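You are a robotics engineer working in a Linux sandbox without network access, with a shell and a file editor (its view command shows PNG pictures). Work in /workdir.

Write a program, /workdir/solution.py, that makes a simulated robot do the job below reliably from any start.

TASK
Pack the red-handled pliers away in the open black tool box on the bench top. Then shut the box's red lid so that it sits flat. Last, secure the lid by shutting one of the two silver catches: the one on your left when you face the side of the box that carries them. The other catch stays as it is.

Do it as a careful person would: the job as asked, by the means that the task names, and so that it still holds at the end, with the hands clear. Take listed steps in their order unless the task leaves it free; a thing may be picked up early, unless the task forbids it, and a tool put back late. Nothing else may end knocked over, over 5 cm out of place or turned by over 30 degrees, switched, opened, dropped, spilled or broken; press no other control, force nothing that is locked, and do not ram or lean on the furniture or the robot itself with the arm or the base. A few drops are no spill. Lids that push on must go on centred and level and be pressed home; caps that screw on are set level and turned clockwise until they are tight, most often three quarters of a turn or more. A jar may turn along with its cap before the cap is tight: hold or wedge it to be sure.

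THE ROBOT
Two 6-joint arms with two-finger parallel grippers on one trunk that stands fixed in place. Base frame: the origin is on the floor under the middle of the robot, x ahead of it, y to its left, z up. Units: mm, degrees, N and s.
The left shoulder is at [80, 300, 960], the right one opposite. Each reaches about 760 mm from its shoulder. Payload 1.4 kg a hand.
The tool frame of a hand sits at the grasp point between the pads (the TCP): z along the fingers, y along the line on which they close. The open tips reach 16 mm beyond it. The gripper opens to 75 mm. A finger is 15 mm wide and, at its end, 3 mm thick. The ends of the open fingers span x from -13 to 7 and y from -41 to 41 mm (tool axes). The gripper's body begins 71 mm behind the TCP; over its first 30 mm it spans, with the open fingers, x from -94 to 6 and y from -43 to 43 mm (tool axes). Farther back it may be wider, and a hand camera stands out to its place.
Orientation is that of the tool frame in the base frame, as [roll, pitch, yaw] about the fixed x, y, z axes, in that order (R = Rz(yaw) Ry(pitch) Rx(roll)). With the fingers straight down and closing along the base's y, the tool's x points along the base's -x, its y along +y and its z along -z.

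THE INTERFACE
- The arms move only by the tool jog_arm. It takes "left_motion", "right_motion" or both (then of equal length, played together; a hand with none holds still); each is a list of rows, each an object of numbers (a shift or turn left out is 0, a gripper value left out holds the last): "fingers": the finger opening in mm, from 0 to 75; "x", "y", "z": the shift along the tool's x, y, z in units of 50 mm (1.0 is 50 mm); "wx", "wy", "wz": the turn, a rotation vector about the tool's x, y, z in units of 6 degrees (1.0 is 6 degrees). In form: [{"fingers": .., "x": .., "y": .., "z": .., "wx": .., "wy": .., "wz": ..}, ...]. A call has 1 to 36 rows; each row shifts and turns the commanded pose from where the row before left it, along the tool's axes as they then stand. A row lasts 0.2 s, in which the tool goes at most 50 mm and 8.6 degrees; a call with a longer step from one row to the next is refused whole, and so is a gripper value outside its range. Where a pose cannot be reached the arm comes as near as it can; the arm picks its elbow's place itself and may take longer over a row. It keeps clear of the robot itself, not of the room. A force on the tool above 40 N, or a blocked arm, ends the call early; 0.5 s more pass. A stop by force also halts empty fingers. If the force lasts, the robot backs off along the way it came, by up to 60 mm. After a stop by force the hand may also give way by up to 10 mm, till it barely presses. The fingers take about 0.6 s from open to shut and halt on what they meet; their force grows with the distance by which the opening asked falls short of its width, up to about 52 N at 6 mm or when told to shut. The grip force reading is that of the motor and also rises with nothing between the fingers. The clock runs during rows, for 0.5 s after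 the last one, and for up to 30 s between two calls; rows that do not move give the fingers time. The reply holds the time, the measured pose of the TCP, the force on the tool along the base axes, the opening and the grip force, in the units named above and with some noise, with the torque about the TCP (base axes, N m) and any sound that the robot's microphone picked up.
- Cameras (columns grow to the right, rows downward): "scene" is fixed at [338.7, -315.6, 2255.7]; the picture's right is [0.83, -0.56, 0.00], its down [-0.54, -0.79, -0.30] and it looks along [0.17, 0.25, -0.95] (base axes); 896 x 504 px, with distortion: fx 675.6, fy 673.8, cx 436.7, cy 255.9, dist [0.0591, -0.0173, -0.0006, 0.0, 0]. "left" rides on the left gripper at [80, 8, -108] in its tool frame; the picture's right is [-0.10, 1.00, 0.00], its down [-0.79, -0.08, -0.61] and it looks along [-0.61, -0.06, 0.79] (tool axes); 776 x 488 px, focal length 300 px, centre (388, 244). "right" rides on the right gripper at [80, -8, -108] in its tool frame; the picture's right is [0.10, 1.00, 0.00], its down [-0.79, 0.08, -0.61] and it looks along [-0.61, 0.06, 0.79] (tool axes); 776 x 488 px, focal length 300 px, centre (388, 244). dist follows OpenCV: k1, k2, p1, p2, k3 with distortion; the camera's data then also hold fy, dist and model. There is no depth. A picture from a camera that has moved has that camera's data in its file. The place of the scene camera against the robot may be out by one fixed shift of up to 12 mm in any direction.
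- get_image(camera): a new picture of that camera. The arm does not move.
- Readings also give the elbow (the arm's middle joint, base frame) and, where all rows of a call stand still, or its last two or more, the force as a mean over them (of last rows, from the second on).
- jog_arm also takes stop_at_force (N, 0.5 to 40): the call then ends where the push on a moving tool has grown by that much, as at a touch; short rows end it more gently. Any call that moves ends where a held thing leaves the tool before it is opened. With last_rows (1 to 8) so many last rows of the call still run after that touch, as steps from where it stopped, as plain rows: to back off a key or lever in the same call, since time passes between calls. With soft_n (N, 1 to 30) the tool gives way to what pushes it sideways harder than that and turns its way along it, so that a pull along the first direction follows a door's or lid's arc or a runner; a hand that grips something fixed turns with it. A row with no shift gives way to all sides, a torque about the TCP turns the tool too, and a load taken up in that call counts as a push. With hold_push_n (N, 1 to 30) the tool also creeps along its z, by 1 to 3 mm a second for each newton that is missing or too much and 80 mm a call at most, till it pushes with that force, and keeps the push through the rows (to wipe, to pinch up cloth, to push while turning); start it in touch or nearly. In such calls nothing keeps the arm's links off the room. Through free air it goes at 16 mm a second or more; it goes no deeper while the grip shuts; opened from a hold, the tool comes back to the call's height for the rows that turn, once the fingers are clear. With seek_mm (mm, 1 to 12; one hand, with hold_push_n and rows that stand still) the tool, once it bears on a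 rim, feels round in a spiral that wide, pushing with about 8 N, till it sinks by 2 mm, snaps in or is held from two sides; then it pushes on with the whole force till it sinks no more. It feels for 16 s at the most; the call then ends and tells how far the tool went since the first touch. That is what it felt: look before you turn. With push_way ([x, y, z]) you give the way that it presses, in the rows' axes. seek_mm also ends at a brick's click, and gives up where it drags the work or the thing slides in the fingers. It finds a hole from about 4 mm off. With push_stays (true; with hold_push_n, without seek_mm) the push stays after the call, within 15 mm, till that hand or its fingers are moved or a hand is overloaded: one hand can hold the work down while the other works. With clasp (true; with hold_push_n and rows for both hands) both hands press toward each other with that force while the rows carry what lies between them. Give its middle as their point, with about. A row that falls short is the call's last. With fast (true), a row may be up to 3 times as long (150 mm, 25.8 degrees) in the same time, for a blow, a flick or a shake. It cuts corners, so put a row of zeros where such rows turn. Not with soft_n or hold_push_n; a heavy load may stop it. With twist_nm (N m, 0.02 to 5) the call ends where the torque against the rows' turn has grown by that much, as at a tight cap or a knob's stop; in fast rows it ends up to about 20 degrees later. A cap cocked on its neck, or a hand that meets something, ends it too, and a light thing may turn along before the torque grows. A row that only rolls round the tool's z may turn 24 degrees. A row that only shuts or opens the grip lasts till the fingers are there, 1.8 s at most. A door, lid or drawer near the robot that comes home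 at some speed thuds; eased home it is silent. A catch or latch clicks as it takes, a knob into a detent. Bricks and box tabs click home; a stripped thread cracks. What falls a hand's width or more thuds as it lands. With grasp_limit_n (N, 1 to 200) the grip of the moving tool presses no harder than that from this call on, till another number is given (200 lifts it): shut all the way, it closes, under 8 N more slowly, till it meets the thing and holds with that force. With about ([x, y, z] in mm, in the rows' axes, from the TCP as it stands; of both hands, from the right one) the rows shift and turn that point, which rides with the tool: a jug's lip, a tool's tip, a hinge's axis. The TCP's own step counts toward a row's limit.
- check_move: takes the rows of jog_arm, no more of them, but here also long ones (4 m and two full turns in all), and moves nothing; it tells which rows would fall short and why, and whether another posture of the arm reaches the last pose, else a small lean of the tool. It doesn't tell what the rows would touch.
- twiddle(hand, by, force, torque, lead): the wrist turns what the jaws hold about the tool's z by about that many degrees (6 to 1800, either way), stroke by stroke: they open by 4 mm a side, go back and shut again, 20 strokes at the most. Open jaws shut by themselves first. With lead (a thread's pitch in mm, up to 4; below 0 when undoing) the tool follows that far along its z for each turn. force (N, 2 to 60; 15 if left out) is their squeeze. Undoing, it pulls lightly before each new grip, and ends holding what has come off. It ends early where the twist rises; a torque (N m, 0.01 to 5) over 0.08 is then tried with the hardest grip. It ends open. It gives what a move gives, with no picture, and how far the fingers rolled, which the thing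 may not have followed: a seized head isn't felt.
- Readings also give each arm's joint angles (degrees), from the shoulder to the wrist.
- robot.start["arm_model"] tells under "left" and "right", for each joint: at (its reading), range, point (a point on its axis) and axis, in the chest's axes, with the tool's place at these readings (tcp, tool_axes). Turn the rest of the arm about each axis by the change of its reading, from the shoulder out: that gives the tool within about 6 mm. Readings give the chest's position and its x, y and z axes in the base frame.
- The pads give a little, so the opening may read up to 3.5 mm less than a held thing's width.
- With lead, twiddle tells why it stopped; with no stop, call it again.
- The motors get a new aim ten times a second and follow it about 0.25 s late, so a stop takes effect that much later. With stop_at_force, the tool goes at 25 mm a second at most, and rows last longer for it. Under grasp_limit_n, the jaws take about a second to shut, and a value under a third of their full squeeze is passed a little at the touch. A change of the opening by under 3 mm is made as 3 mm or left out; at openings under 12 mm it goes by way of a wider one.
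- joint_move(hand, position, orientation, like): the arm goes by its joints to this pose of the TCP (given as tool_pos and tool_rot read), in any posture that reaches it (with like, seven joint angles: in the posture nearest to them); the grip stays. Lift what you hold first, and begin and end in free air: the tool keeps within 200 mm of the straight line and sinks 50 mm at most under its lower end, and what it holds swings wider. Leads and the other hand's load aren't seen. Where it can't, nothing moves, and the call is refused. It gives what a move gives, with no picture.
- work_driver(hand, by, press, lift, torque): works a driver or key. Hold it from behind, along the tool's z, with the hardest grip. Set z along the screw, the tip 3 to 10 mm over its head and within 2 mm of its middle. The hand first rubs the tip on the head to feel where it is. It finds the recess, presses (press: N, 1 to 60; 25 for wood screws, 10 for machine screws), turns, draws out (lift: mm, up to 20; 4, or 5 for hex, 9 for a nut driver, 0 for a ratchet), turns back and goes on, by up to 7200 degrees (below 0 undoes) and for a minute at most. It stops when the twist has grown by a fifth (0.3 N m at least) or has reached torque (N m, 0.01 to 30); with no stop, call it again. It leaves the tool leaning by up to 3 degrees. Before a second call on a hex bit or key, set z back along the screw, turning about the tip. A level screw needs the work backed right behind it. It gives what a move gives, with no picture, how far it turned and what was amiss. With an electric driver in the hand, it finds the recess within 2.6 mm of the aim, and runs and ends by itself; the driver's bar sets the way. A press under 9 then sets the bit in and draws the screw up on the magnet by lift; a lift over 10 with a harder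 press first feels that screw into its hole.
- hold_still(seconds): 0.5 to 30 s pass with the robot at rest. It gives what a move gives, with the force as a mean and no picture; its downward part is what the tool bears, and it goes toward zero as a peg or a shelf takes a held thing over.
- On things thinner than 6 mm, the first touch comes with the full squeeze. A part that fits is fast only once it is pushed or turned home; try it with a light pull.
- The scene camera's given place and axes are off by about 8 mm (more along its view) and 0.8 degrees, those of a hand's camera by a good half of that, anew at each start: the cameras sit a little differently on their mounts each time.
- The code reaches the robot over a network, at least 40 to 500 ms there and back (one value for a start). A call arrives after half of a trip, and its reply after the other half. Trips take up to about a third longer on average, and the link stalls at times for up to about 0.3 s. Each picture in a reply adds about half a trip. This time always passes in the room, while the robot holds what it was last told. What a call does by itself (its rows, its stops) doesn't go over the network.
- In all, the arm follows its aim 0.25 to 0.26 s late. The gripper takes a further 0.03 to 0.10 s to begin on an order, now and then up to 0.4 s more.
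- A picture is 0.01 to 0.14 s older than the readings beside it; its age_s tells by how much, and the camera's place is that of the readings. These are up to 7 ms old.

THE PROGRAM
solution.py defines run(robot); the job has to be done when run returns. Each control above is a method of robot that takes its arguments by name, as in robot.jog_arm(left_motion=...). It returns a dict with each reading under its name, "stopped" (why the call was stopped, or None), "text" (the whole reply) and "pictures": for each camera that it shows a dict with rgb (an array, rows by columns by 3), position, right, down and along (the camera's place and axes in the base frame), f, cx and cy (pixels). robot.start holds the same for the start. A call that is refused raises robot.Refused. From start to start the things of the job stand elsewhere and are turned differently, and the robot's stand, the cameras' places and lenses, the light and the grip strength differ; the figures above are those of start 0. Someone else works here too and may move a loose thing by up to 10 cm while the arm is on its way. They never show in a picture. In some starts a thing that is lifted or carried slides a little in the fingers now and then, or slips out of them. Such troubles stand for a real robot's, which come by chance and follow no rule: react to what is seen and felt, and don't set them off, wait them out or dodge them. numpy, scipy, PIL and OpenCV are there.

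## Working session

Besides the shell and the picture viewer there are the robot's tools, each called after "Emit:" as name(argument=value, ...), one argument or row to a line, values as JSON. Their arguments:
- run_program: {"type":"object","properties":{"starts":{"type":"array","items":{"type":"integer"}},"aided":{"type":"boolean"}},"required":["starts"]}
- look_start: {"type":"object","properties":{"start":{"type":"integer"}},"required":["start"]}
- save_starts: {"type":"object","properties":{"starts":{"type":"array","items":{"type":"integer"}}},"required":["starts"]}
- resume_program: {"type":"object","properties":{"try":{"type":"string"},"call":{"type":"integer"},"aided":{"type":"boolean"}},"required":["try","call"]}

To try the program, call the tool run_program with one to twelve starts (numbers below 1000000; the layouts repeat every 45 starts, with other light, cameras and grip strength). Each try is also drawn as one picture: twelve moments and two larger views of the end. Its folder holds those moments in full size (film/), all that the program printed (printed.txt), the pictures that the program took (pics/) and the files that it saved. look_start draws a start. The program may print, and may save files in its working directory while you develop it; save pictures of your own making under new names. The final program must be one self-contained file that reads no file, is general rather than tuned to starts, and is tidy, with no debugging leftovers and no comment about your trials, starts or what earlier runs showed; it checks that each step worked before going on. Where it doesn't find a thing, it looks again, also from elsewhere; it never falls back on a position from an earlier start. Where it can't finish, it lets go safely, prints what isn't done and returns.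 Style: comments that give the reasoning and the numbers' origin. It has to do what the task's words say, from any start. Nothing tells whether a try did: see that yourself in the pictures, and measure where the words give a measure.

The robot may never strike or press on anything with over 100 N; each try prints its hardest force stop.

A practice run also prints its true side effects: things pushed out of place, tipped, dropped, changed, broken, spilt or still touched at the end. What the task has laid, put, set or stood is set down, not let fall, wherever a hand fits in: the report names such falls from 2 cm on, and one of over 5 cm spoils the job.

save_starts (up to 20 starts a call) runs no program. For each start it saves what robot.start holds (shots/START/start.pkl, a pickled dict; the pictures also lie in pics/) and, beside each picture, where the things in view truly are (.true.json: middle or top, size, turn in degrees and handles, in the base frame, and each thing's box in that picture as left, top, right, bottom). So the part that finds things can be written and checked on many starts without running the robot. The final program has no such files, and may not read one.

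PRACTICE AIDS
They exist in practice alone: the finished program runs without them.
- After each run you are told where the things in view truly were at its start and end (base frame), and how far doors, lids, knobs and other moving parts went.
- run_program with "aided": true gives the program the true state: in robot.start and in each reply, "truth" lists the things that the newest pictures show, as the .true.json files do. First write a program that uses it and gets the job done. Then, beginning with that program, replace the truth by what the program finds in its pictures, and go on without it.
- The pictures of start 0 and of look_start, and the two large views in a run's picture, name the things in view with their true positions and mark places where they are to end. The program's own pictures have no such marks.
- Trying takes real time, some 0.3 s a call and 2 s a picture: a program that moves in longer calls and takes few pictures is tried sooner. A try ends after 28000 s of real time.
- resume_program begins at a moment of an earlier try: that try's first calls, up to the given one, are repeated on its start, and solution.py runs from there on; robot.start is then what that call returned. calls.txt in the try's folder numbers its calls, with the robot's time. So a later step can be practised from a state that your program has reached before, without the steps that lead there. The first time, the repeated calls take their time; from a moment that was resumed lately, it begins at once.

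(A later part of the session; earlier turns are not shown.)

```bash
cd /workdir && cat src/3_rig.py src/4_sight.py
```

```text
# ---------------------------------------------------------------- what the robot knows
# The fingertips lie up to 30 mm from where the motors read them, and the cameras are not quite where
# they are said to be. One Kalman filter therefore estimates, from every picture, the places of the
# things together with the errors of the arms (joint offsets, a shifted shoulder) and of the cameras.

BOX, PLIERS, SCENE = slice(0, 3), slice(3, 6), slice(6, 12)
OFFSETS = {'left': slice(12, 18), 'right': slice(27, 33)}
SHOULDER = {'left': slice(18, 21), 'right': slice(33, 36)}
MOUNT = {'left': slice(21, 27), 'right': slice(36, 42)}
OFFSET_SPREAD = np.array([0.6, 0.5, 0.4, 2.2, 2.0, 2.2])    # adds up to the stated 2 to 6 degrees at the hand
SHOULDER_SPREAD = np.array([9, 4, 2])                       # measured with the hand cameras
MOUNT_SPREAD = np.array([4.5, 4.5, 7, 0.45, 0.45, 0.45])    # a good half of the scene camera's stated errors
SCENE_SPREAD = np.array([10, 10, 14, 0.7, 0.7, 0.7])
FRICTION = np.array([0.15, 0.42, 0.38, 0.42, 0.3, 0.27])    # a little under the degrees by which each joint trails


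def lying(place, height):
    """The pose of a thing that lies at place = (x, y, yaw)."""
    place = np.asarray(place, float)
    return shift(place[..., 0], place[..., 1], height) @ turn('z', place[..., 2])


def box_pose(x):
    return lying(x[BOX], BENCH)


def tool_pose(hand, read_angles, x):
    return Arm(hand, x[SHOULDER[hand]]).tool(read_angles + x[OFFSETS[hand]])


class Belief:
    def __init__(self, x, covariance):
        self.x, self.covariance = x, covariance

    def reset(self, part, value, spread):
        """A belief in which this part is known only so roughly, as after a thing was moved."""
        x, covariance = self.x.copy(), self.covariance.copy()
        x[part] = value
        covariance[part, :] = covariance[:, part] = 0
        covariance[part, part] = np.diag(np.square(spread))
        return Belief(x, covariance)

    def loosen(self, part, spread):
        """A belief in which this part may have drifted by so much."""
        covariance = self.covariance.copy()
        covariance[part, part] += np.diag(np.square(spread))
        return Belief(self.x, covariance)

    def observe(self, view, outline, relative, slack, width, screens=(), bend=lambda d, points: points):
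        """Match an outline whose pose in the camera's frame is relative(x), give or take slack (mm, degrees).

        A seventh parameter is left to bend it. Returns the match and the belief that follows from it."""
        expected = relative(self.x)
        slope = slopes(lambda x: difference(expected, relative(x)), self.x)
        root = np.linalg.cholesky(slope @ self.covariance @ slope.T + np.diag(np.repeat(slack, 3) ** 2))
        match = Match(view, outline, lambda d: expected @ displacement(d[..., :6] @ root.T), bend, 7, width, screens)
        gain = self.covariance @ slope.T @ np.linalg.inv(root).T
        learnt = np.eye(6) - np.linalg.inv(np.eye(7) + match.information)[:6, :6]
        return match, Belief(self.x + gain @ match.d[:6], self.covariance - gain @ learnt @ gain.T)


class Rig:
    """The robot, moved and read in true coordinates as far as the belief knows them."""

    def __init__(self, robot):
        self.robot, self.reading, self.clicked = robot, robot.start, False
        arm = np.r_[OFFSET_SPREAD, SHOULDER_SPREAD, MOUNT_SPREAD]
        self.belief = Belief(np.zeros(42), np.diag(np.r_[np.ones(6), SCENE_SPREAD, arm, arm] ** 2))
        self.mount = {hand: inverse(self.read_pose(hand)) @ given_pose(robot.start['pictures'][hand]) for hand in SIDE}
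        self.command = {hand: self.read_angles(hand) for hand in SIDE}
        self.lag = {hand: np.zeros(6) for hand in SIDE}
        self.bias = {hand: np.zeros(6) for hand in SIDE}
        self.astray = {hand: False for hand in SIDE}
        self.load = {hand: None for hand in SIDE}   # the pliers' pose in the tool's frame, while it holds them

    def read_pose(self, hand):
        pose = shift(*self.reading[hand + '_tool_pos'])
        pose[:3, :3] = Rotation.from_euler('xyz', self.reading[hand + '_tool_rot'], degrees=True).as_matrix()
        return pose

    def read_angles(self, hand):
        """From the tool's pose, which is read more finely than the joints are."""
        return Arm(hand).joints(self.read_pose(hand))

    def arm(self, hand):
        return Arm(hand, self.belief.x[SHOULDER[hand]])

    def angles(self, hand):
        return self.read_angles(hand) + self.belief.x[OFFSETS[hand]]

    def tool(self, hand):
        return self.arm(hand).tool(self.angles(hand))

    def distance(self, hand, tool):
        return length((self.tool(hand) - tool)[:3, 3])

    def opening(self, hand):
        return self.reading[hand + '_width']

    def holds(self, hand):
        return self.load[hand] is not None

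    def picture(self, camera, hands=SIDE):
        """A new view with these hands' arms masked, and the camera's pose as a function of the filter's state."""
        view = View(self.robot.get_image(camera=camera)['pictures'][camera])
        if camera == 'scene':
            def pose(x):
                return view.given @ displacement(x[SCENE])
        else:
            q = Arm(camera).joints(view.given @ inverse(self.mount[camera]))

            def pose(x):
                return tool_pose(camera, q, x) @ self.mount[camera] @ displacement(x[MOUNT[camera]])
        view.pose, view.pose_for = pose(self.belief.x), pose
        for hand in hands:
            for centres, radii in self.arm(hand).parts(self.angles(hand), self.opening(hand))[:4 if hand == camera else None]:
                view.hide_balls(centres, radii, 6)
        if camera in SIDE:      # the fingers' square roots, which loom large so near the lens
            width = self.opening(camera) / 2 + 27
            view.hide(carry(self.tool(camera), corners((-40, -width, -72), (6, width, -62))), 6)
        return view

    def learn_mount(self, hand, views):
        """The fingers stand still in their camera's pictures, and stay dark where all else is bright at times."""
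        view = View(self.robot.start['pictures'][hand])
        view.maps = np.min([view.maps] + [v.maps for v in views], 0)
        match, belief = self.belief.observe(view, fingers_outline(self.opening(hand)),
                                            lambda x: inverse(self.mount[hand] @ displacement(x[MOUNT[hand]])), (0.4, 0.1), 2)
        if match.share > 0.8:
            self.belief = belief
        return match.share > 0.8

    def jog(self, motions, **options):
        """Play rows, given for each hand that moves; False if the robot stopped short."""
        return self.note(self.robot.jog_arm(**{hand + '_motion': rows for hand, rows in motions.items()}, **options))

    def note(self, reading):
        self.reading = reading
        self.clicked = self.clicked or 'click' in reading['text'].partition('heard:')[2]
        short = [hand for hand in SIDE if hand + ' hand out of reach' in reading['text']]
        for hand in SIDE:
            if self.opening(hand) < 9:      # the pliers are nowhere thinner than 13 mm, so they have slipped out
                self.load[hand] = None
            if reading['stopped'] or hand in short:
                self.lose_aim(hand)         # a stop leaves both aims where the tools have got to
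        return not reading['stopped'] and not short

    def lose_aim(self, hand):
        self.command[hand], self.lag[hand], self.bias[hand] = self.read_angles(hand), np.zeros(6), np.zeros(6)
        self.astray[hand] = True

    def fix_aim(self, hand):
        """Rows are steps from the aim, which a stop leaves unknown by the joints' sag. A joint move sets it outright."""
        self.lose_aim(hand)
        command = self.command[hand] + Arm(hand).give(self.angles(hand), PLIERS_WEIGHT * self.holds(hand))
        pose = Arm(hand).tool(command)
        turned = Rotation.from_matrix(pose[:3, :3]).as_euler('xyz', degrees=True)
        with contextlib.suppress(self.robot.Refused):       # as at the very end of the arm's reach
            if self.note(self.robot.joint_move(hand=hand, position=pose[:3, 3].tolist(), orientation=turned.tolist(),
                                               like=list(self.reading[hand + '_joint angles']))):
                self.command[hand], self.astray[hand] = command, False

    def grip(self, hand, opening, force=200):
        # A row that does nothing but open the fingers under load turns the aim; one with the slightest shift does not.
        rows = [{'fingers': float(opening), 'z': 0.001}] + [{}] * 5 if opening else [{'fingers': 0.0}, {}, {}]
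        self.jog({hand: rows}, grasp_limit_n=force)
        return self.opening(hand)

    def aim(self, hand, commands, pace=30):
        """Lead the motors through these joint angles at so many mm a row; False if the robot stopped short."""
        commands = np.vstack([self.command[hand], np.clip(commands, JOINT_LOW, JOINT_HIGH)])
        fine = resample(commands, np.linspace(0, 1, 20 * len(commands)))
        poses = Arm(hand).tool(fine)
        steps = difference(poses[:-1], poses[1:])
        cost = np.r_[0, np.cumsum(np.maximum(length(steps[:, :3]) / pace, length(steps[:, 3:]) / min(7, pace / 3)) + 1e-9)]
        count = int(cost[-1]) + 2
        marks = np.r_[0, np.linspace(0.4 / count, 1 - 0.4 / count, count), 1] * cost[-1]    # short first and last rows
        rows = rows_through(hand, resample(fine, np.interp(marks, cost, np.linspace(0, 1, len(fine))))) + [{}]
        drift = np.sqrt(cost[-1] * pace / 500)      # the errors change a little with the posture
        self.belief = self.belief.loosen(OFFSETS[hand], 0.1 * drift * OFFSET_SPREAD).loosen(SHOULDER[hand], [drift] * 3)
        for first in range(0, len(rows), 36):
            if not self.jog({hand: rows[first:first + 36]}):
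                return False
        self.command[hand] = commands[-1]
        return True

    def squeeze(self, forces):
        """Hands that already touch something push harder by these forces, and ease off again.

        It is all one call, so that the pushes rise and fall together and none outlasts it."""
        shares = np.r_[np.linspace(0, 1, 7), 1, np.linspace(1, 0, 7)][:, None]
        return self.jog({hand: rows_through(hand, self.command[hand] + shares * Arm(hand).give(self.angles(hand), force))
                         for hand, force in forces.items()})

    def follow(self, hand, path, pace=30, push=(0, 0, 0)):
        """Go through these true joint angles, leading each joint by its friction; push is a force (N) at each."""
        commands, last = [], self.angles(hand)
        for q, force in zip(path, np.broadcast_to(push + PLIERS_WEIGHT * self.holds(hand), (len(path), 3))):
            self.lag[hand] = np.clip(self.lag[hand] + 3 * (q - last), -FRICTION, FRICTION)
            commands.append(q - self.belief.x[OFFSETS[hand]] + self.bias[hand] + self.lag[hand] + Arm(hand).give(q, force))
            last = q
        return self.aim(hand, commands, pace)

    def settle(self, hand, tool, tolerance=2.0):
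        """In free air, work off what the soft joints are short of the place they were last sent to."""
        for _ in range(4):
            miss = tool[:3, 3] - self.tool(hand)[:3, 3]
            if not tolerance < length(miss) < 20:       # more than that is no sag, but a stop
                break
            # The elbow sticks and then jumps by a degree, so the other joints do most of it.
            slope = slopes(lambda q: Arm(hand).tool(q)[:3, 3], self.angles(hand))
            shares = slope.T * np.array([1, 1, 0.4, 3, 3, 0])[:, None]
            step = 0.9 * shares @ np.linalg.solve(slope @ shares + np.eye(3), miss)
            lag = np.clip(self.lag[hand] + 3 * step, -FRICTION, FRICTION)
            command = self.command[hand] + step + lag - self.lag[hand]
            self.bias[hand], self.lag[hand] = self.bias[hand] + step, lag
            self.aim(hand, [command], 8)

    def line(self, hand, tool, pace=10, push=(0, 0, 0)):
        """Straight to a pose."""
        here = self.tool(hand)
        poses = here @ displacement(np.linspace(0, 1, 9)[1:, None] * difference(here, tool))
        return self.follow(hand, self.arm(hand).joints(poses), pace, push)

    def place(self, hand, tool, tolerance=2.0):
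        """Straight to a pose in free air, and exactly."""
        for _ in range(2):
            self.line(hand, tool)
            self.settle(hand, tool, tolerance)
            if self.distance(hand, tool) < 20:
                return
            self.fix_aim(hand)
        raise Trouble('the %s hand does not get to its place' % hand)


def resample(points, shares):
    return np.stack([np.interp(shares, np.linspace(0, 1, len(points)), column) for column in points.T], -1)


def rows_through(hand, commands):
    poses = Arm(hand).tool(commands)
    steps = difference(poses[:-1], poses[1:]) / (50, 50, 50, 6, 6, 6)
    return [dict(zip(('x', 'y', 'z', 'wx', 'wy', 'wz'), step.tolist())) for step in steps]


# ---------------------------------------------------------------- finding the things

CELL = 4.0      # of a map of the bench within the right arm's reach, at the height of flat things
CELLS = np.stack(np.meshgrid(np.arange(420, 920, CELL), np.arange(-760, 200, CELL), BENCH + 6, indexing='ij'), -1)[:, :, 0]


def first_of_the_best(tries):
    """Of (match, belief) pairs that fit about equally well, the earliest, which assumes the least change."""
    most = max(match.found for match, _ in tries)
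    return next(pair for pair in tries if pair[0].found >= 0.92 * most)


class Sight(Rig):
    """Keeps track of the box, the pliers and what lies about them."""

    def __init__(self, robot):
        super().__init__(robot)
        self.lid, self.box_known = LID_OPEN, False
        self.spread, self.pliers_known = 0.0, False
        self.clutter = np.zeros(CELLS.shape[:2], bool)

    @property
    def box(self):
        return box_pose(self.belief.x)

    @property
    def pliers(self):
        return lying(self.belief.x[PLIERS], BENCH + PLIERS_HEIGHT)

    def box_blocks(self):
        return (body_blocks(self.box) + lid_block(self.box, self.lid) + lid_fittings(self.box, self.lid)
                + catch_block(self.box, LEFT_CATCH) + catch_block(self.box, RIGHT_CATCH))

    def look(self, camera):
        """Take a picture, and bring the belief up to date by the box's outline in it."""
        view = self.picture(camera)
        tries = [self.match_box(view, self.belief)] if self.box_known else []
        if not tries or (tries[0][0].seen > 60 and tries[0][0].share < 0.55):
            # Not where it was, or not seen yet. A place elsewhere has to fit clearly better.
            tries += [self.match_box(view, self.belief.reset(BOX, place, (25, 25, 7))) for place in self.box_guesses(view)]
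        scores = [match.found * (1.3 if self.box_known and i == 0 else 1) for i, (match, _) in enumerate(tries)]
        view.has_box = False
        if tries:
            match, belief = tries[int(np.argmax(scores))]
            if match.found >= 25 and match.share >= 0.5:
                self.belief, self.box_known, view.has_box = belief, True, True
                view.pose = view.pose_for(belief.x)
        return view

    def box_stayed(self, hand):
        """A last look before the hand closes in. It refines the box's place, unless someone has moved that altogether."""
        ends = [(-200, 0, 0), (200, 0, 0)]
        before = carry(self.box, ends)
        if not self.look(hand).has_box:
            self.look('scene')
        return length(carry(self.box, ends) - before).max() < 20

    def match_box(self, view, belief, lid=None):
        return belief.observe(view, lambda eye: box_outline(eye, self.lid if lid is None else lid),
                              lambda x: inverse(view.pose_for(x)) @ box_pose(x), (1.0, 0.2), 5)

    def fit_lid(self, camera):
        """Take a picture, and settle which of these angles the lid stands at: shut, ajar or open."""
        view = self.picture(camera)
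        tries = [self.match_box(view, self.belief, lid) + (lid,) for lid in (0, 6, 12, LID_OPEN)]
        match, belief, lid = max(tries, key=lambda t: t[0].quality)
        if match.found < 40 or match.share < 0.55:
            return False
        self.belief, self.lid = belief, lid
        return True

    def box_guesses(self, view):
        """Places to try, from the large red patches: one of them is the lid."""
        lid_middle = carry(lid_frame(self.lid), [(0, 0, RIM + 35)])[0]
        for patch in red_patches(view)[:2]:
            x, y, _ = np.median(view.on_level(patch, BENCH + lid_middle[2]), 0)
            if len(patch) > 1500 and 400 < x < 1000 and abs(y) < 560:
                for yaw in range(-54, 55, 18):
                    yield (*((x, y) - carry(turn('z', yaw), [lid_middle])[0, :2]), yaw)

    def match_pliers(self, view, belief, pose, slack, spread):
        """As Belief.observe, for pliers at pose(x) that stand open by about so much; the match tells by how much."""
        match, belief = belief.observe(view, pliers_outline, lambda x: inverse(view.pose_for(x)) @ pose(x), slack, 3,
                                       self.box_blocks(), lambda d, points: spread_out(points, spread + 5 * d[..., 6]))
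        match.spread = max(0.0, spread + 5 * match.d[6])
        match.good = match.found >= 35 and match.share > 0.62
        return match, belief

    def pliers_guesses(self, view, height, inside):
        """Places and spreads to try, from each red patch that may be a handle."""
        lid = (self.box @ lid_frame(self.lid), (-212, -125, RIM - 12), (212, 116, LID_TOP + 12))
        for patch in red_patches(view):
            spots = view.on_level(patch, height)
            spots = spots[~behind(view.pose[:3, 3], spots, *lid)]
            if len(spots) < 0.7 * len(patch):
                continue
            x, y, _ = middle = (np.percentile(spots, 5, 0) + np.percentile(spots, 95, 0)) / 2
            in_box = block_distance(middle[None], *solid_box(self.box)[0])[0] < 0
            if in_box == inside and 440 < x < 950 and -750 < y < 450:
                # Its long axis gives that handle's direction, but not its sign, nor which handle it is.
                axis = np.linalg.eigh(np.cov(spots[:, :2].T))[1][:, 1]
                guesses = []
                for flip, side, spread in itertools.product((0, 180), (-1, 1), (0, 24)):
                    yaw = np.degrees(np.arctan2(axis[1], axis[0])) + flip + side * (spread / 2 + 3)
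                    handle = spread_out(np.array([(-35, 19 * side, 0)]), spread)
                    guesses.append(((*carry(lying((x, y, yaw), 0), -handle)[0, :2], yaw), spread))
                yield guesses

    def find_pliers(self, view, inside=False):
        """Search a view for the pliers, lying on the bench or else inside the box."""
        height = BENCH + PLIERS_HEIGHT + inside * BOX_FLOOR

        def attempt(belief, spread):
            return self.match_pliers(view, belief, lambda x: lying(x[PLIERS], height), (1.0, 0.5), spread)

        tries = []
        if self.pliers_known and not inside:
            tries.append(attempt(self.belief.loosen(PLIERS, (4, 4, 2)), self.spread))
            match = tries[0][0]     # where they are expected, less will do: from close by only part of them shows
            match.good = match.found >= 25 and match.share > 0.5
        for guesses in itertools.islice(self.pliers_guesses(view, height, inside), 4):
            if any(match.good and match.share > 0.8 for match, _ in tries):
                break
            tries += [attempt(self.belief.reset(PLIERS, place, (12, 12, 6)), spread) for place, spread in guesses]
        tries = [(match, belief) for match, belief in tries if match.good]
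        if tries:
            match, self.belief = first_of_the_best(tries)
            self.spread, self.pliers_known = match.spread, True
            view.pose = view.pose_for(self.belief.x)
            self.note_clutter(view)
        return bool(tries)

    def note_clutter(self, view):
        """Map the sharp edges on the bench: those of other things, and its own. Stains and shadows are softer."""
        light, square = np.log(view.rgb + 15), np.ones((5, 5), np.uint8)
        sharp = (cv2.dilate(light, square) - cv2.erode(light, square)).max(-1) > 0.24
        hidden = cv2.dilate(view.hidden, square, iterations=10) > 0
        eye, points = view.pose[:3, 3], CELLS.reshape(-1, 3)
        pixels = view.project(points)
        seen = view.shows(pixels) & (sample(hidden[None], 0, pixels.round()) == 0) & (unit(eye - points)[:, 2] > 0.6)
        for frame, low, high in self.box_blocks() + solid_box(self.box):
            seen &= ~behind(eye, points, frame, np.subtract(low, 15), np.add(high, 15))
        self.clutter.flat[seen] = sample(sharp[None], 0, pixels[seen].round())
        self.clutter.flat[length(points[:, None] - pliers_balls(self.pliers, self.spread)[0]).min(1) < 22] = False

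    def free_room(self, points):
        """How far these points are, over the bench, from anything on that map. Hollows under 80 mm count as full."""
        near = ndimage.distance_transform_edt(np.pad(~self.clutter, 1)) * CELL <= 40
        room = 40 - ndimage.distance_transform_edt(near) * CELL
        return ndimage.map_coordinates(room, 1 + np.moveaxis(points - CELLS[0, 0], -1, 0)[:2] / CELL, order=1, mode='nearest')
```

```bash
cd /workdir && cat src/5_moves.py src/7_lid.py src/8_run.py
```

```text
# ---------------------------------------------------------------- moving about

def pointing(place, heading, tilt, roll=0.0):
    """A tool pose whose fingers lean from straight down toward a heading."""
    return shift(*np.moveaxis(place, -1, 0)) @ turn('z', heading) @ turn('y', -np.asarray(tilt)) @ DOWN @ turn('z', roll)


def resting(hand):
    """Drawn back from the bench, out of the other arm's way and the scene camera's."""
    return pointing(np.array([270, 340.0 * SIDE[hand], 1010]), 10 * SIDE[hand], 10)


class Mover(Sight):
    """Plans and drives collision-free moves."""

    def obstacles(self, hand):
        """All that a hand passes at a distance: flat things on the bench count as a 20 mm layer."""
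        other = OTHER[hand]
        return (bench_block(20) + room_blocks(self.box) + self.box_blocks() + self.arm(other).blocks(self.angles(other))
                + ([(self.tool(other) @ self.load[other], (-88, -28, -8), (88, 28, 8))] if self.holds(other) else []))

    def balls(self, hand, q):
        return self.arm(hand).balls(q, self.opening(hand), self.load[hand])

    def over_bench(self, hand, q):
        """How far in from the bench's edge the carried pliers are: should they slip out, they must not reach the floor."""
        return (self.arm(hand).tool(q) @ self.load[hand])[..., 0, 3] - BENCH_EDGE if self.holds(hand) else np.inf

    def over_box(self, hand, q):
        """How far the carried pliers would be from the box, should they swing down in the fingers."""
        if not self.holds(hand):
            return np.inf
        tool = self.arm(hand).tool(q)
        (centres, radii), grip = pliers_balls(tool @ self.load[hand]), tool[..., None, :3, 3]
        ways = [unit(unit(centres - grip) - (0, 0, down)) for down in (0.6, 1.5, 9)]
        return least(*[clearance((grip + length(centres - grip)[..., None] * way, radii), solid_box(self.box)) for way in ways])

    def route(self, hand, goal, blocks):
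        """A path of joint angles: straight, or bent as little as keeps 35 mm clear (less near its ends)."""
        start, t = self.angles(hand), np.linspace(0, 1, 21)[:, None]

        def path(bends):
            return start + t * (goal - start) + 3 * t * (1 - t) * ((1 - t) * bends[..., None, :6] + t * bends[..., None, 6:])

        def rooms(bends):
            q = path(bends)
            return np.stack(np.broadcast_arrays(least(clearance(self.balls(hand, q), blocks), 35 + joint_room(q)),
                                                20 + self.over_bench(hand, q) / 3, 25 + self.over_box(hand, q)), -1)

        def score(bends):       # the arm's own clearance counts most
            return np.minimum((rooms(bends) - wanted).min(-2), 0) @ (1, 0.7, 0.3) - 0.06 * length(bends)

        bends = np.zeros(12)
        straight = rooms(bends)
        wanted = least(35, straight[0] - 2 + 120 * t, straight[-1] - 2 + 120 * t[::-1])
        if (straight < wanted).any():
            reach = np.tile([50, 70, 70, 70, 50, 50], 2)
            bends, _ = maximise(score, -reach, reach, 120, 12)
            if (rooms(bends) < np.minimum(wanted - 2, 15))[:, :2].any():
                raise Trouble('the %s arm has no clear way' % hand)
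        return path(bends)

    def travel(self, hand, tool, pace=35):
        """Through free air to a pose. A slip in either hand stops the robot, but is no reason not to go on."""
        for _ in range(3):
            if self.astray[hand]:
                self.fix_aim(hand)
            self.bias[hand] = np.zeros(6)
            path = self.route(hand, self.arm(hand).joints(tool), self.obstacles(hand))
            self.follow(hand, path[1:], pace)
            if self.distance(hand, tool) < 25:
                return
            if self.reading['stopped'] and 'left the tool' not in self.reading['stopped']:
                break
            self.lose_aim(hand)
        raise Trouble('the %s arm was stopped on its way' % hand)

    def parked(self, hand):
        return self.distance(hand, resting(hand)) < 40

    def park(self, hand):
        if not self.parked(hand) and not self.holds(hand):
            self.travel(hand, resting(hand))

    def lift_off(self, hand):
        """Ease a push, then draw the fingers back along themselves."""
        clear = self.tool(hand) @ shift(z=-50)
        for _ in range(3):      # the robot stops once if it takes the lid for a held thing that slips
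            if self.follow(hand, [self.angles(hand)], 12) and self.line(hand, clear):
                break

    def face(self, hand, target, eye, roll=0.0):
        """Bring the hand's camera as near to eye as is safe, so that a point shows above the fingers in its picture."""
        arm, blocks = self.arm(hand), self.obstacles(hand)

        def score(q):
            camera = arm.tool(q) @ self.mount[hand]
            sight = unit(carry(inverse(camera), [target])[..., 0, :])
            room = clearance(self.balls(hand, q), blocks)
            return (4 * np.minimum(room - 50, 0) - length(camera[..., :3, 3] - eye)
                    - 400 * length(sight - unit(np.array([0, -0.36, 1]))) - 0.5 * np.abs(q[..., 5] - roll))

        q, _ = maximise(score, (-60, -30, 35, -70, 25, -100), (75, 90, 150, 75, 155, 100), 150)
        self.travel(hand, arm.tool(q))

    def view_from(self, hand, target, eye, roll=0.0):
        self.face(hand, target, eye, roll)
        return self.look(hand)

    def find_box(self):
        self.look('scene')
        for hand in SIDE:       # a wrist may start right beside the open lid, so it draws back more than it rises
            self.line(hand, shift(x=-70, z=40) @ self.tool(hand), 25)
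        for _ in range(3):
            if self.look('scene').has_box:
                return
            for hand in SIDE:
                self.line(hand, resting(hand), 25)
                if self.look(hand).has_box:
                    return
        raise Trouble('the tool box was not found')

    def survey(self):
        """Look the scene over afresh, with both arms out of the picture."""
        for hand in SIDE:
            self.park(hand)
        self.belief = self.belief.loosen(BOX, (8, 8, 2))
        return self.look('scene')

    def calibrate(self, hand):
        """Views of the box from several sides, with the wrist turned differently, give the arm's errors."""
        self.grip(hand, OPEN)
        middle, side = carry(self.box, [(-40, 40, 110)])[0], SIDE[hand]
        eyes = [(340, 260 * side, 1200), (400, middle[1] + 80 * side, 1260), (480, middle[1] + 400 * side, 1180)]
        before, views = self.belief, []
        for round_ in range(3):
            views += [self.view_from(hand, middle, np.add(eye, (-40 * round_, 0, 40 * round_)), roll * (-1) ** round_)
                      for eye, roll in zip(eyes, (0, 40, -40))]
            # Go through them again, the clearest first, so that no doubtful one misleads the rest.
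            self.belief = before
            mounted, left = self.learn_mount(hand, views), list(views)
            while left:
                tries = [self.match_box(view, self.belief) + (view,) for view in left]
                match, belief, view = max(tries, key=lambda t: t[0].found * t[0].share ** 3)
                if match.found < 40 or match.share < 0.6:
                    break
                self.belief = belief
                left.remove(view)
            if len(views) - len(left) >= 3 and (mounted or round_ == 2):
                return
        raise Trouble("the %s hand's camera does not find the tool box" % hand)


# ---------------------------------------------------------------- the lid

LID_DEPTH, RAMP = LID_TOP - RIM, 23.0       # on a steeper ramp the lid slides off by itself


def lid_grip(box, plan, angle, back=0.0, ramp=0.0, opening=LID_DEPTH):
    """The tool astride the lid's near end: one pad on its top, one under its rim, the tips 19 mm in.

    The carry bar would be out of reach when the box is turned to the right."""
    y, first, last = np.moveaxis(plan, -1, 0)
    swing = last + (first - last) * angle / LID_OPEN
    return (box @ lid_frame(angle) @ shift(-199, y, RIM) @ turn('y', ramp) @ shift(3 - back, 0, opening / 2)
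            @ turn('z', swing) @ turn('y', 90) @ turn('z', 90))


def plan_lid(arm, box):
    others = bench_block(20) + room_blocks(box) + catch_block(box, LEFT_CATCH)

    def score(plan):
        rooms = []
        for angle, *rest in [(LID_OPEN, 55), (LID_OPEN,), (80,), (55,), (25,), (5, 0, RAMP, OPEN), (5, 45, RAMP, OPEN)]:
            q, room = arm.reach(lid_grip(box, plan, angle, *rest))
            balls = arm.balls(q, OPEN)
            rooms += [room, clearance(balls, others), clearance(balls, lid_block(box, angle) + body_blocks(box), BEYOND_FINGERS)]
        return np.minimum(least(*rooms), 35) - 0.1 * np.abs(plan[:, 1:]).sum(1) - 0.05 * np.abs(plan[:, 0] + 50)

    return maximise(score, (-65, -40, -40), (-10, 40, 40), 150)[0]


def take_lid(arms):
    plan = plan_lid(arms.arm('left'), arms.box)
    arms.grip('left', OPEN)
    arms.travel('left', lid_grip(arms.box, plan, LID_OPEN, 55))
    if not arms.box_stayed('left'):
        raise Trouble('the box was moved')
    arms.place('left', lid_grip(arms.box, plan, LID_OPEN, 35))
    arms.line('left', lid_grip(arms.box, plan, LID_OPEN))
    if abs(arms.grip('left', 0, 10) - LID_DEPTH) > 9:
        raise Trouble('the hand got no hold on the lid')
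    return plan


def lid_load(box, angle):
    """The force that bears the lid at that grip, going by the arm's sag under it. It is in balance at 70 degrees."""
    return 3.2 * np.cos(np.radians(np.asarray(angle)[..., None] + 20)) * (box @ lid_frame(angle))[..., :3, 2]


def lower_lid(arms, plan):
    """Lead the lid down until the lower finger is just above the rim, and draw that finger out.

    A level pad grips so well that it would drag the box along. Pitched down, it is a ramp."""
    angles = np.linspace(LID_OPEN, 22, 17)
    path, loads = arms.arm('left').joints(lid_grip(arms.box, plan, angles)), lid_load(arms.box, angles)
    for _ in range(3):      # after a stop, on from where the hand has got to
        reached = length(path - arms.angles('left')).argmin()
        if arms.follow('left', path[reached:], 12, loads[reached:]) or arms.opening('left') < 10:
            break
    if arms.opening('left') < 10 or length(path - arms.angles('left')).argmin() < len(path) - 3:
        raise Trouble('the lid could not be led down')
    arms.grip('left', OPEN)
    for angle in (10, 13, 16):      # the lid's weight bends the fingers down by 2 or 3 degrees of these
        arms.line('left', lid_grip(arms.box, plan, angle, 0, RAMP, OPEN), 8, lid_load(arms.box, angle))
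        arms.settle('left', lid_grip(arms.box, plan, angle, 0, RAMP, OPEN), 4)
        arms.line('left', lid_grip(arms.box, plan, angle, 45, RAMP, OPEN), 8, lid_load(arms.box, angle))
        if arms.grip('left', 0, 10) < 10:       # the fingers meet: they are out
            arms.lid = 0
            return
        arms.grip('left', OPEN)
    raise Trouble('a finger does not come out from under the lid')


def see_lid(arms):
    """Find out whether the lid is shut, ajar or open, by which outline fits a close view of the box's near end."""
    arms.belief = arms.belief.loosen(BOX, (8, 8, 2))
    for eye in ((-420, 120, 330), (-380, 260, 300), (-400, 0, 400)):
        arms.view_from('left', *carry(arms.box, [(-130, 0, 120), eye]))
        if arms.fit_lid('left'):
            return arms.lid
    raise Trouble('the lid cannot be made out')


def shut_lid(arms):
    if see_lid(arms) == LID_OPEN:
        lower_lid(arms, take_lid(arms))
        see_lid(arms)
    if arms.lid != 0:
        raise Trouble('the lid does not lie flat')
    arms.clicked = False        # only what is heard from now on can be the catch


# ---------------------------------------------------------------- the catch
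# The catch takes up to 40 N to click home, but the box slides under a few. So the left hand
# pushes back just as hard from behind, and a little downward, which adds to the bench's friction.

HOLD_WAY, SEAT_PUSH, SEAT_OPENING = np.array([0, -0.87, -0.5]), np.array([0, -2.0, -4.0]), 50.0
CATCH_TAB = 63.0        # from the pivot; the catch ends at 70
MOST_PUSH = 34.0        # the robot stops at a reading of 40 N, and the joints' friction adds to that


def shut_box_blocks(box):
    return bench_block(20) + room_blocks(box) + body_blocks(box) + lid_block(box, 0)


def seat(box, plan):
    """The tool astride the lid's back edge, one fingertip on its top and one on its back, where neither can slip."""
    x, slant, lean = np.moveaxis(plan, -1, 0)
    between_tips = shift(x, HINGE[0] - SEAT_OPENING / 2 * np.cos(np.radians(slant)), LID_TOP - SEAT_OPENING / 2 * np.sin(np.radians(slant)))
    return box @ between_tips @ turn('x', -slant) @ turn('y', -lean) @ DOWN @ shift(z=-16)


def plan_hold(arm, box):
    """A stiff posture for the left hand, about opposite the catch."""
    others, force = shut_box_blocks(box) + lid_fittings(box, 0), MOST_PUSH * box[:3, :3] @ HOLD_WAY

    def score(plan):
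        rooms = []
        for back in (45, 0):
            q, room = arm.reach(seat(box, plan) @ shift(z=-back))
            balls = arm.balls(q, SEAT_OPENING)
            rooms += [room - 5, clearance(balls, others, BEYOND_FINGERS), 20 + 2 * clearance(balls, others, BEYOND_TIPS)]
        bend = arm.give(q, force)
        return np.minimum(least(*rooms, 15 + joint_room(q + bend)), 20) - 0.5 * length(bend) - 0.1 * np.abs(plan[:, 0] - LEFT_CATCH)

    return maximise(score, (-170, 25, -20), (-100, 50, 65), 200)[0]


def hold_box(arms):
    plan = plan_hold(arms.arm('left'), arms.box)
    arms.grip('left', SEAT_OPENING)
    arms.travel('left', seat(arms.box, plan) @ shift(z=-45))
    if not arms.box_stayed('left'):
        raise Trouble('the box was moved')
    arms.place('left', seat(arms.box, plan) @ shift(z=-10), 3)
    arms.line('left', seat(arms.box, plan), 8, arms.box[:3, :3] @ SEAT_PUSH)
    if length(difference(seat(arms.box, plan), arms.tool('left'))[1:3]) > 15:
        raise Trouble('the lid is not felt where it would lie if it were flat')


def catch_touch(box, plan, angle, depth=0.0, radius=46.0):
    """The tool with its shut fingertips on the catch's outer face, while that stands at this angle."""
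    heading, tilt, roll, last_heading, last_tilt = np.moveaxis(plan, -1, 0)
    share = np.clip(angle / CATCH_OPEN, 0, 1)
    place = carry(catch_frame(LEFT_CATCH, angle), [(0, depth - 15 - TIP_RADIUS, radius)])[0]
    tip = pointing(place, last_heading + share * (heading - last_heading), last_tilt + share * (tilt - last_tilt), roll)
    return box @ tip @ inverse(TIP)


def plan_catch(arm, box, others):
    def score(plan):
        rooms = []
        for angle, depth, back in [(90, -20, 60), (90, -20, 0), (60, 0, 0), (30, 0, 0), (0, 0, 50), (0, 0, 0)]:
            q, room = arm.reach(catch_touch(box, plan, angle, depth) @ shift(z=-back))
            balls = arm.balls(q, 0)
            rooms += [room, 10 + clearance(balls, others), 10 + 2 * clearance(balls, catch_block(box, LEFT_CATCH, angle), BEYOND_TIPS)]
        bend = arm.give(q, MOST_PUSH * box[:3, 1])
        square_on = catch_touch(box, plan, 0)[:, :3, 2] @ box[:3, 1]
        return np.minimum(least(*rooms, 15 + joint_room(q + bend)), 25) + 40 * square_on - length(bend)

    # The camera can stand out to either side of the hand, and the two cases lie far apart.
    tries = [maximise(score, (50, 50, roll - 90, 30, 50), (100, 95, roll + 90, 100, 95), 120) for roll in (-90, 90)]
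    return max(tries, key=lambda found: found[1])[0]


def raise_catch(arms, plan):
    """From below, the right fingertips swing the catch up against its keeper. Its pivot's friction keeps it there."""
    arms.grip('right', 0)
    arms.travel('right', catch_touch(arms.box, plan, CATCH_OPEN, -20) @ shift(z=-60))
    arms.look('right')
    arms.line('right', catch_touch(arms.box, plan, CATCH_OPEN, -20))
    arc = np.stack([catch_touch(arms.box, plan, angle) for angle in np.linspace(CATCH_OPEN, 4, 13)])
    arms.follow('right', arms.arm('right').joints(arc), 8)
    arms.line('right', catch_touch(arms.box, plan, 4, -14))


def press_catch(arms, plan):
    """Push on the catch's free end, harder each time, until it clicks."""
    way, touch, aim = arms.box[:3, 1], catch_touch(arms.box, plan, 4, -3, CATCH_TAB), CATCH_TAB
    for _ in range(4):      # leverage counts, so a touch that comes out low or high is made again
        arms.line('right', catch_touch(arms.box, plan, 4, -16, aim))
        arms.line('right', catch_touch(arms.box, plan, 4, -3, aim), 5, 1.5 * way)
        miss = (touch - arms.tool('right'))[2, 3]
        if abs(miss) < 2.5:
            break
        aim += 0.8 * miss
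    arms.follow('right', [arms.angles('right')], 8, 5 * way)
    for push in (15, 21, MOST_PUSH):
        if arms.clicked or arms.distance('right', touch) > 25:
            break
        if not arms.squeeze({'left': arms.box[:3, :3] @ (push * HOLD_WAY - SEAT_PUSH), 'right': (push - 5) * way}):
            break


def shut_catch(arms):
    if not arms.clicked:
        hold_box(arms)
        others = shut_box_blocks(arms.box) + catch_block(arms.box, RIGHT_CATCH) + arms.arm('left').blocks(arms.angles('left'))
        plan = plan_catch(arms.arm('right'), arms.box, others)
        raise_catch(arms, plan)
        press_catch(arms, plan)
    if not arms.clicked:
        raise Trouble('the catch did not click home')


# ---------------------------------------------------------------- the job

def get_ready(arms):
    arms.find_box()
    for hand in SIDE:
        arms.park(OTHER[hand])
        arms.calibrate(hand)


def stand_clear(arms):
    """Draw back from whatever the hands are at, the one that pushes first. A hand with the pliers keeps them."""
    for hand in ('right', 'left'):
        if not arms.parked(hand) and not arms.holds(hand):
            if arms.reading[hand + '_grip_force'] > 5 and arms.opening(hand) > 9:
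                arms.grip(hand, OPEN)
            arms.lift_off(hand)
    for hand in ('right', 'left'):
        arms.park(hand)


def attempt(arms, step, *more):
    """Carry out a step; what went wrong, if anything."""
    try:
        step(arms, *more)
    except (Trouble, arms.robot.Refused) as trouble:
        return str(trouble)


STEPS = [(get_ready, 'finding the tool box'), (pack_pliers, 'packing the pliers'),
         (shut_lid, 'shutting the lid'), (shut_catch, 'shutting the left catch')]


def run(robot):
    arms = Mover(robot)
    for i, (step, _) in enumerate(STEPS):
        for _ in range(4):      # each step takes up its work from whatever state it finds
            trouble = attempt(arms, step)
            if not trouble:
                break
            if arms.box_known:
                attempt(arms, stand_clear)
                attempt(arms, Mover.survey)
        else:
            print('Not done: %s; %s.' % (', '.join(name for _, name in STEPS[i:]), trouble))
            break
    for hand in filter(arms.holds, SIDE):
        if attempt(arms, put_back, hand) and arms.holds(hand):
            print('The %s hand still has the pliers, as it found no place to set them down.' % hand)
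    if arms.box_known and attempt(arms, stand_clear):
        print('The hands are not drawn back.')
```

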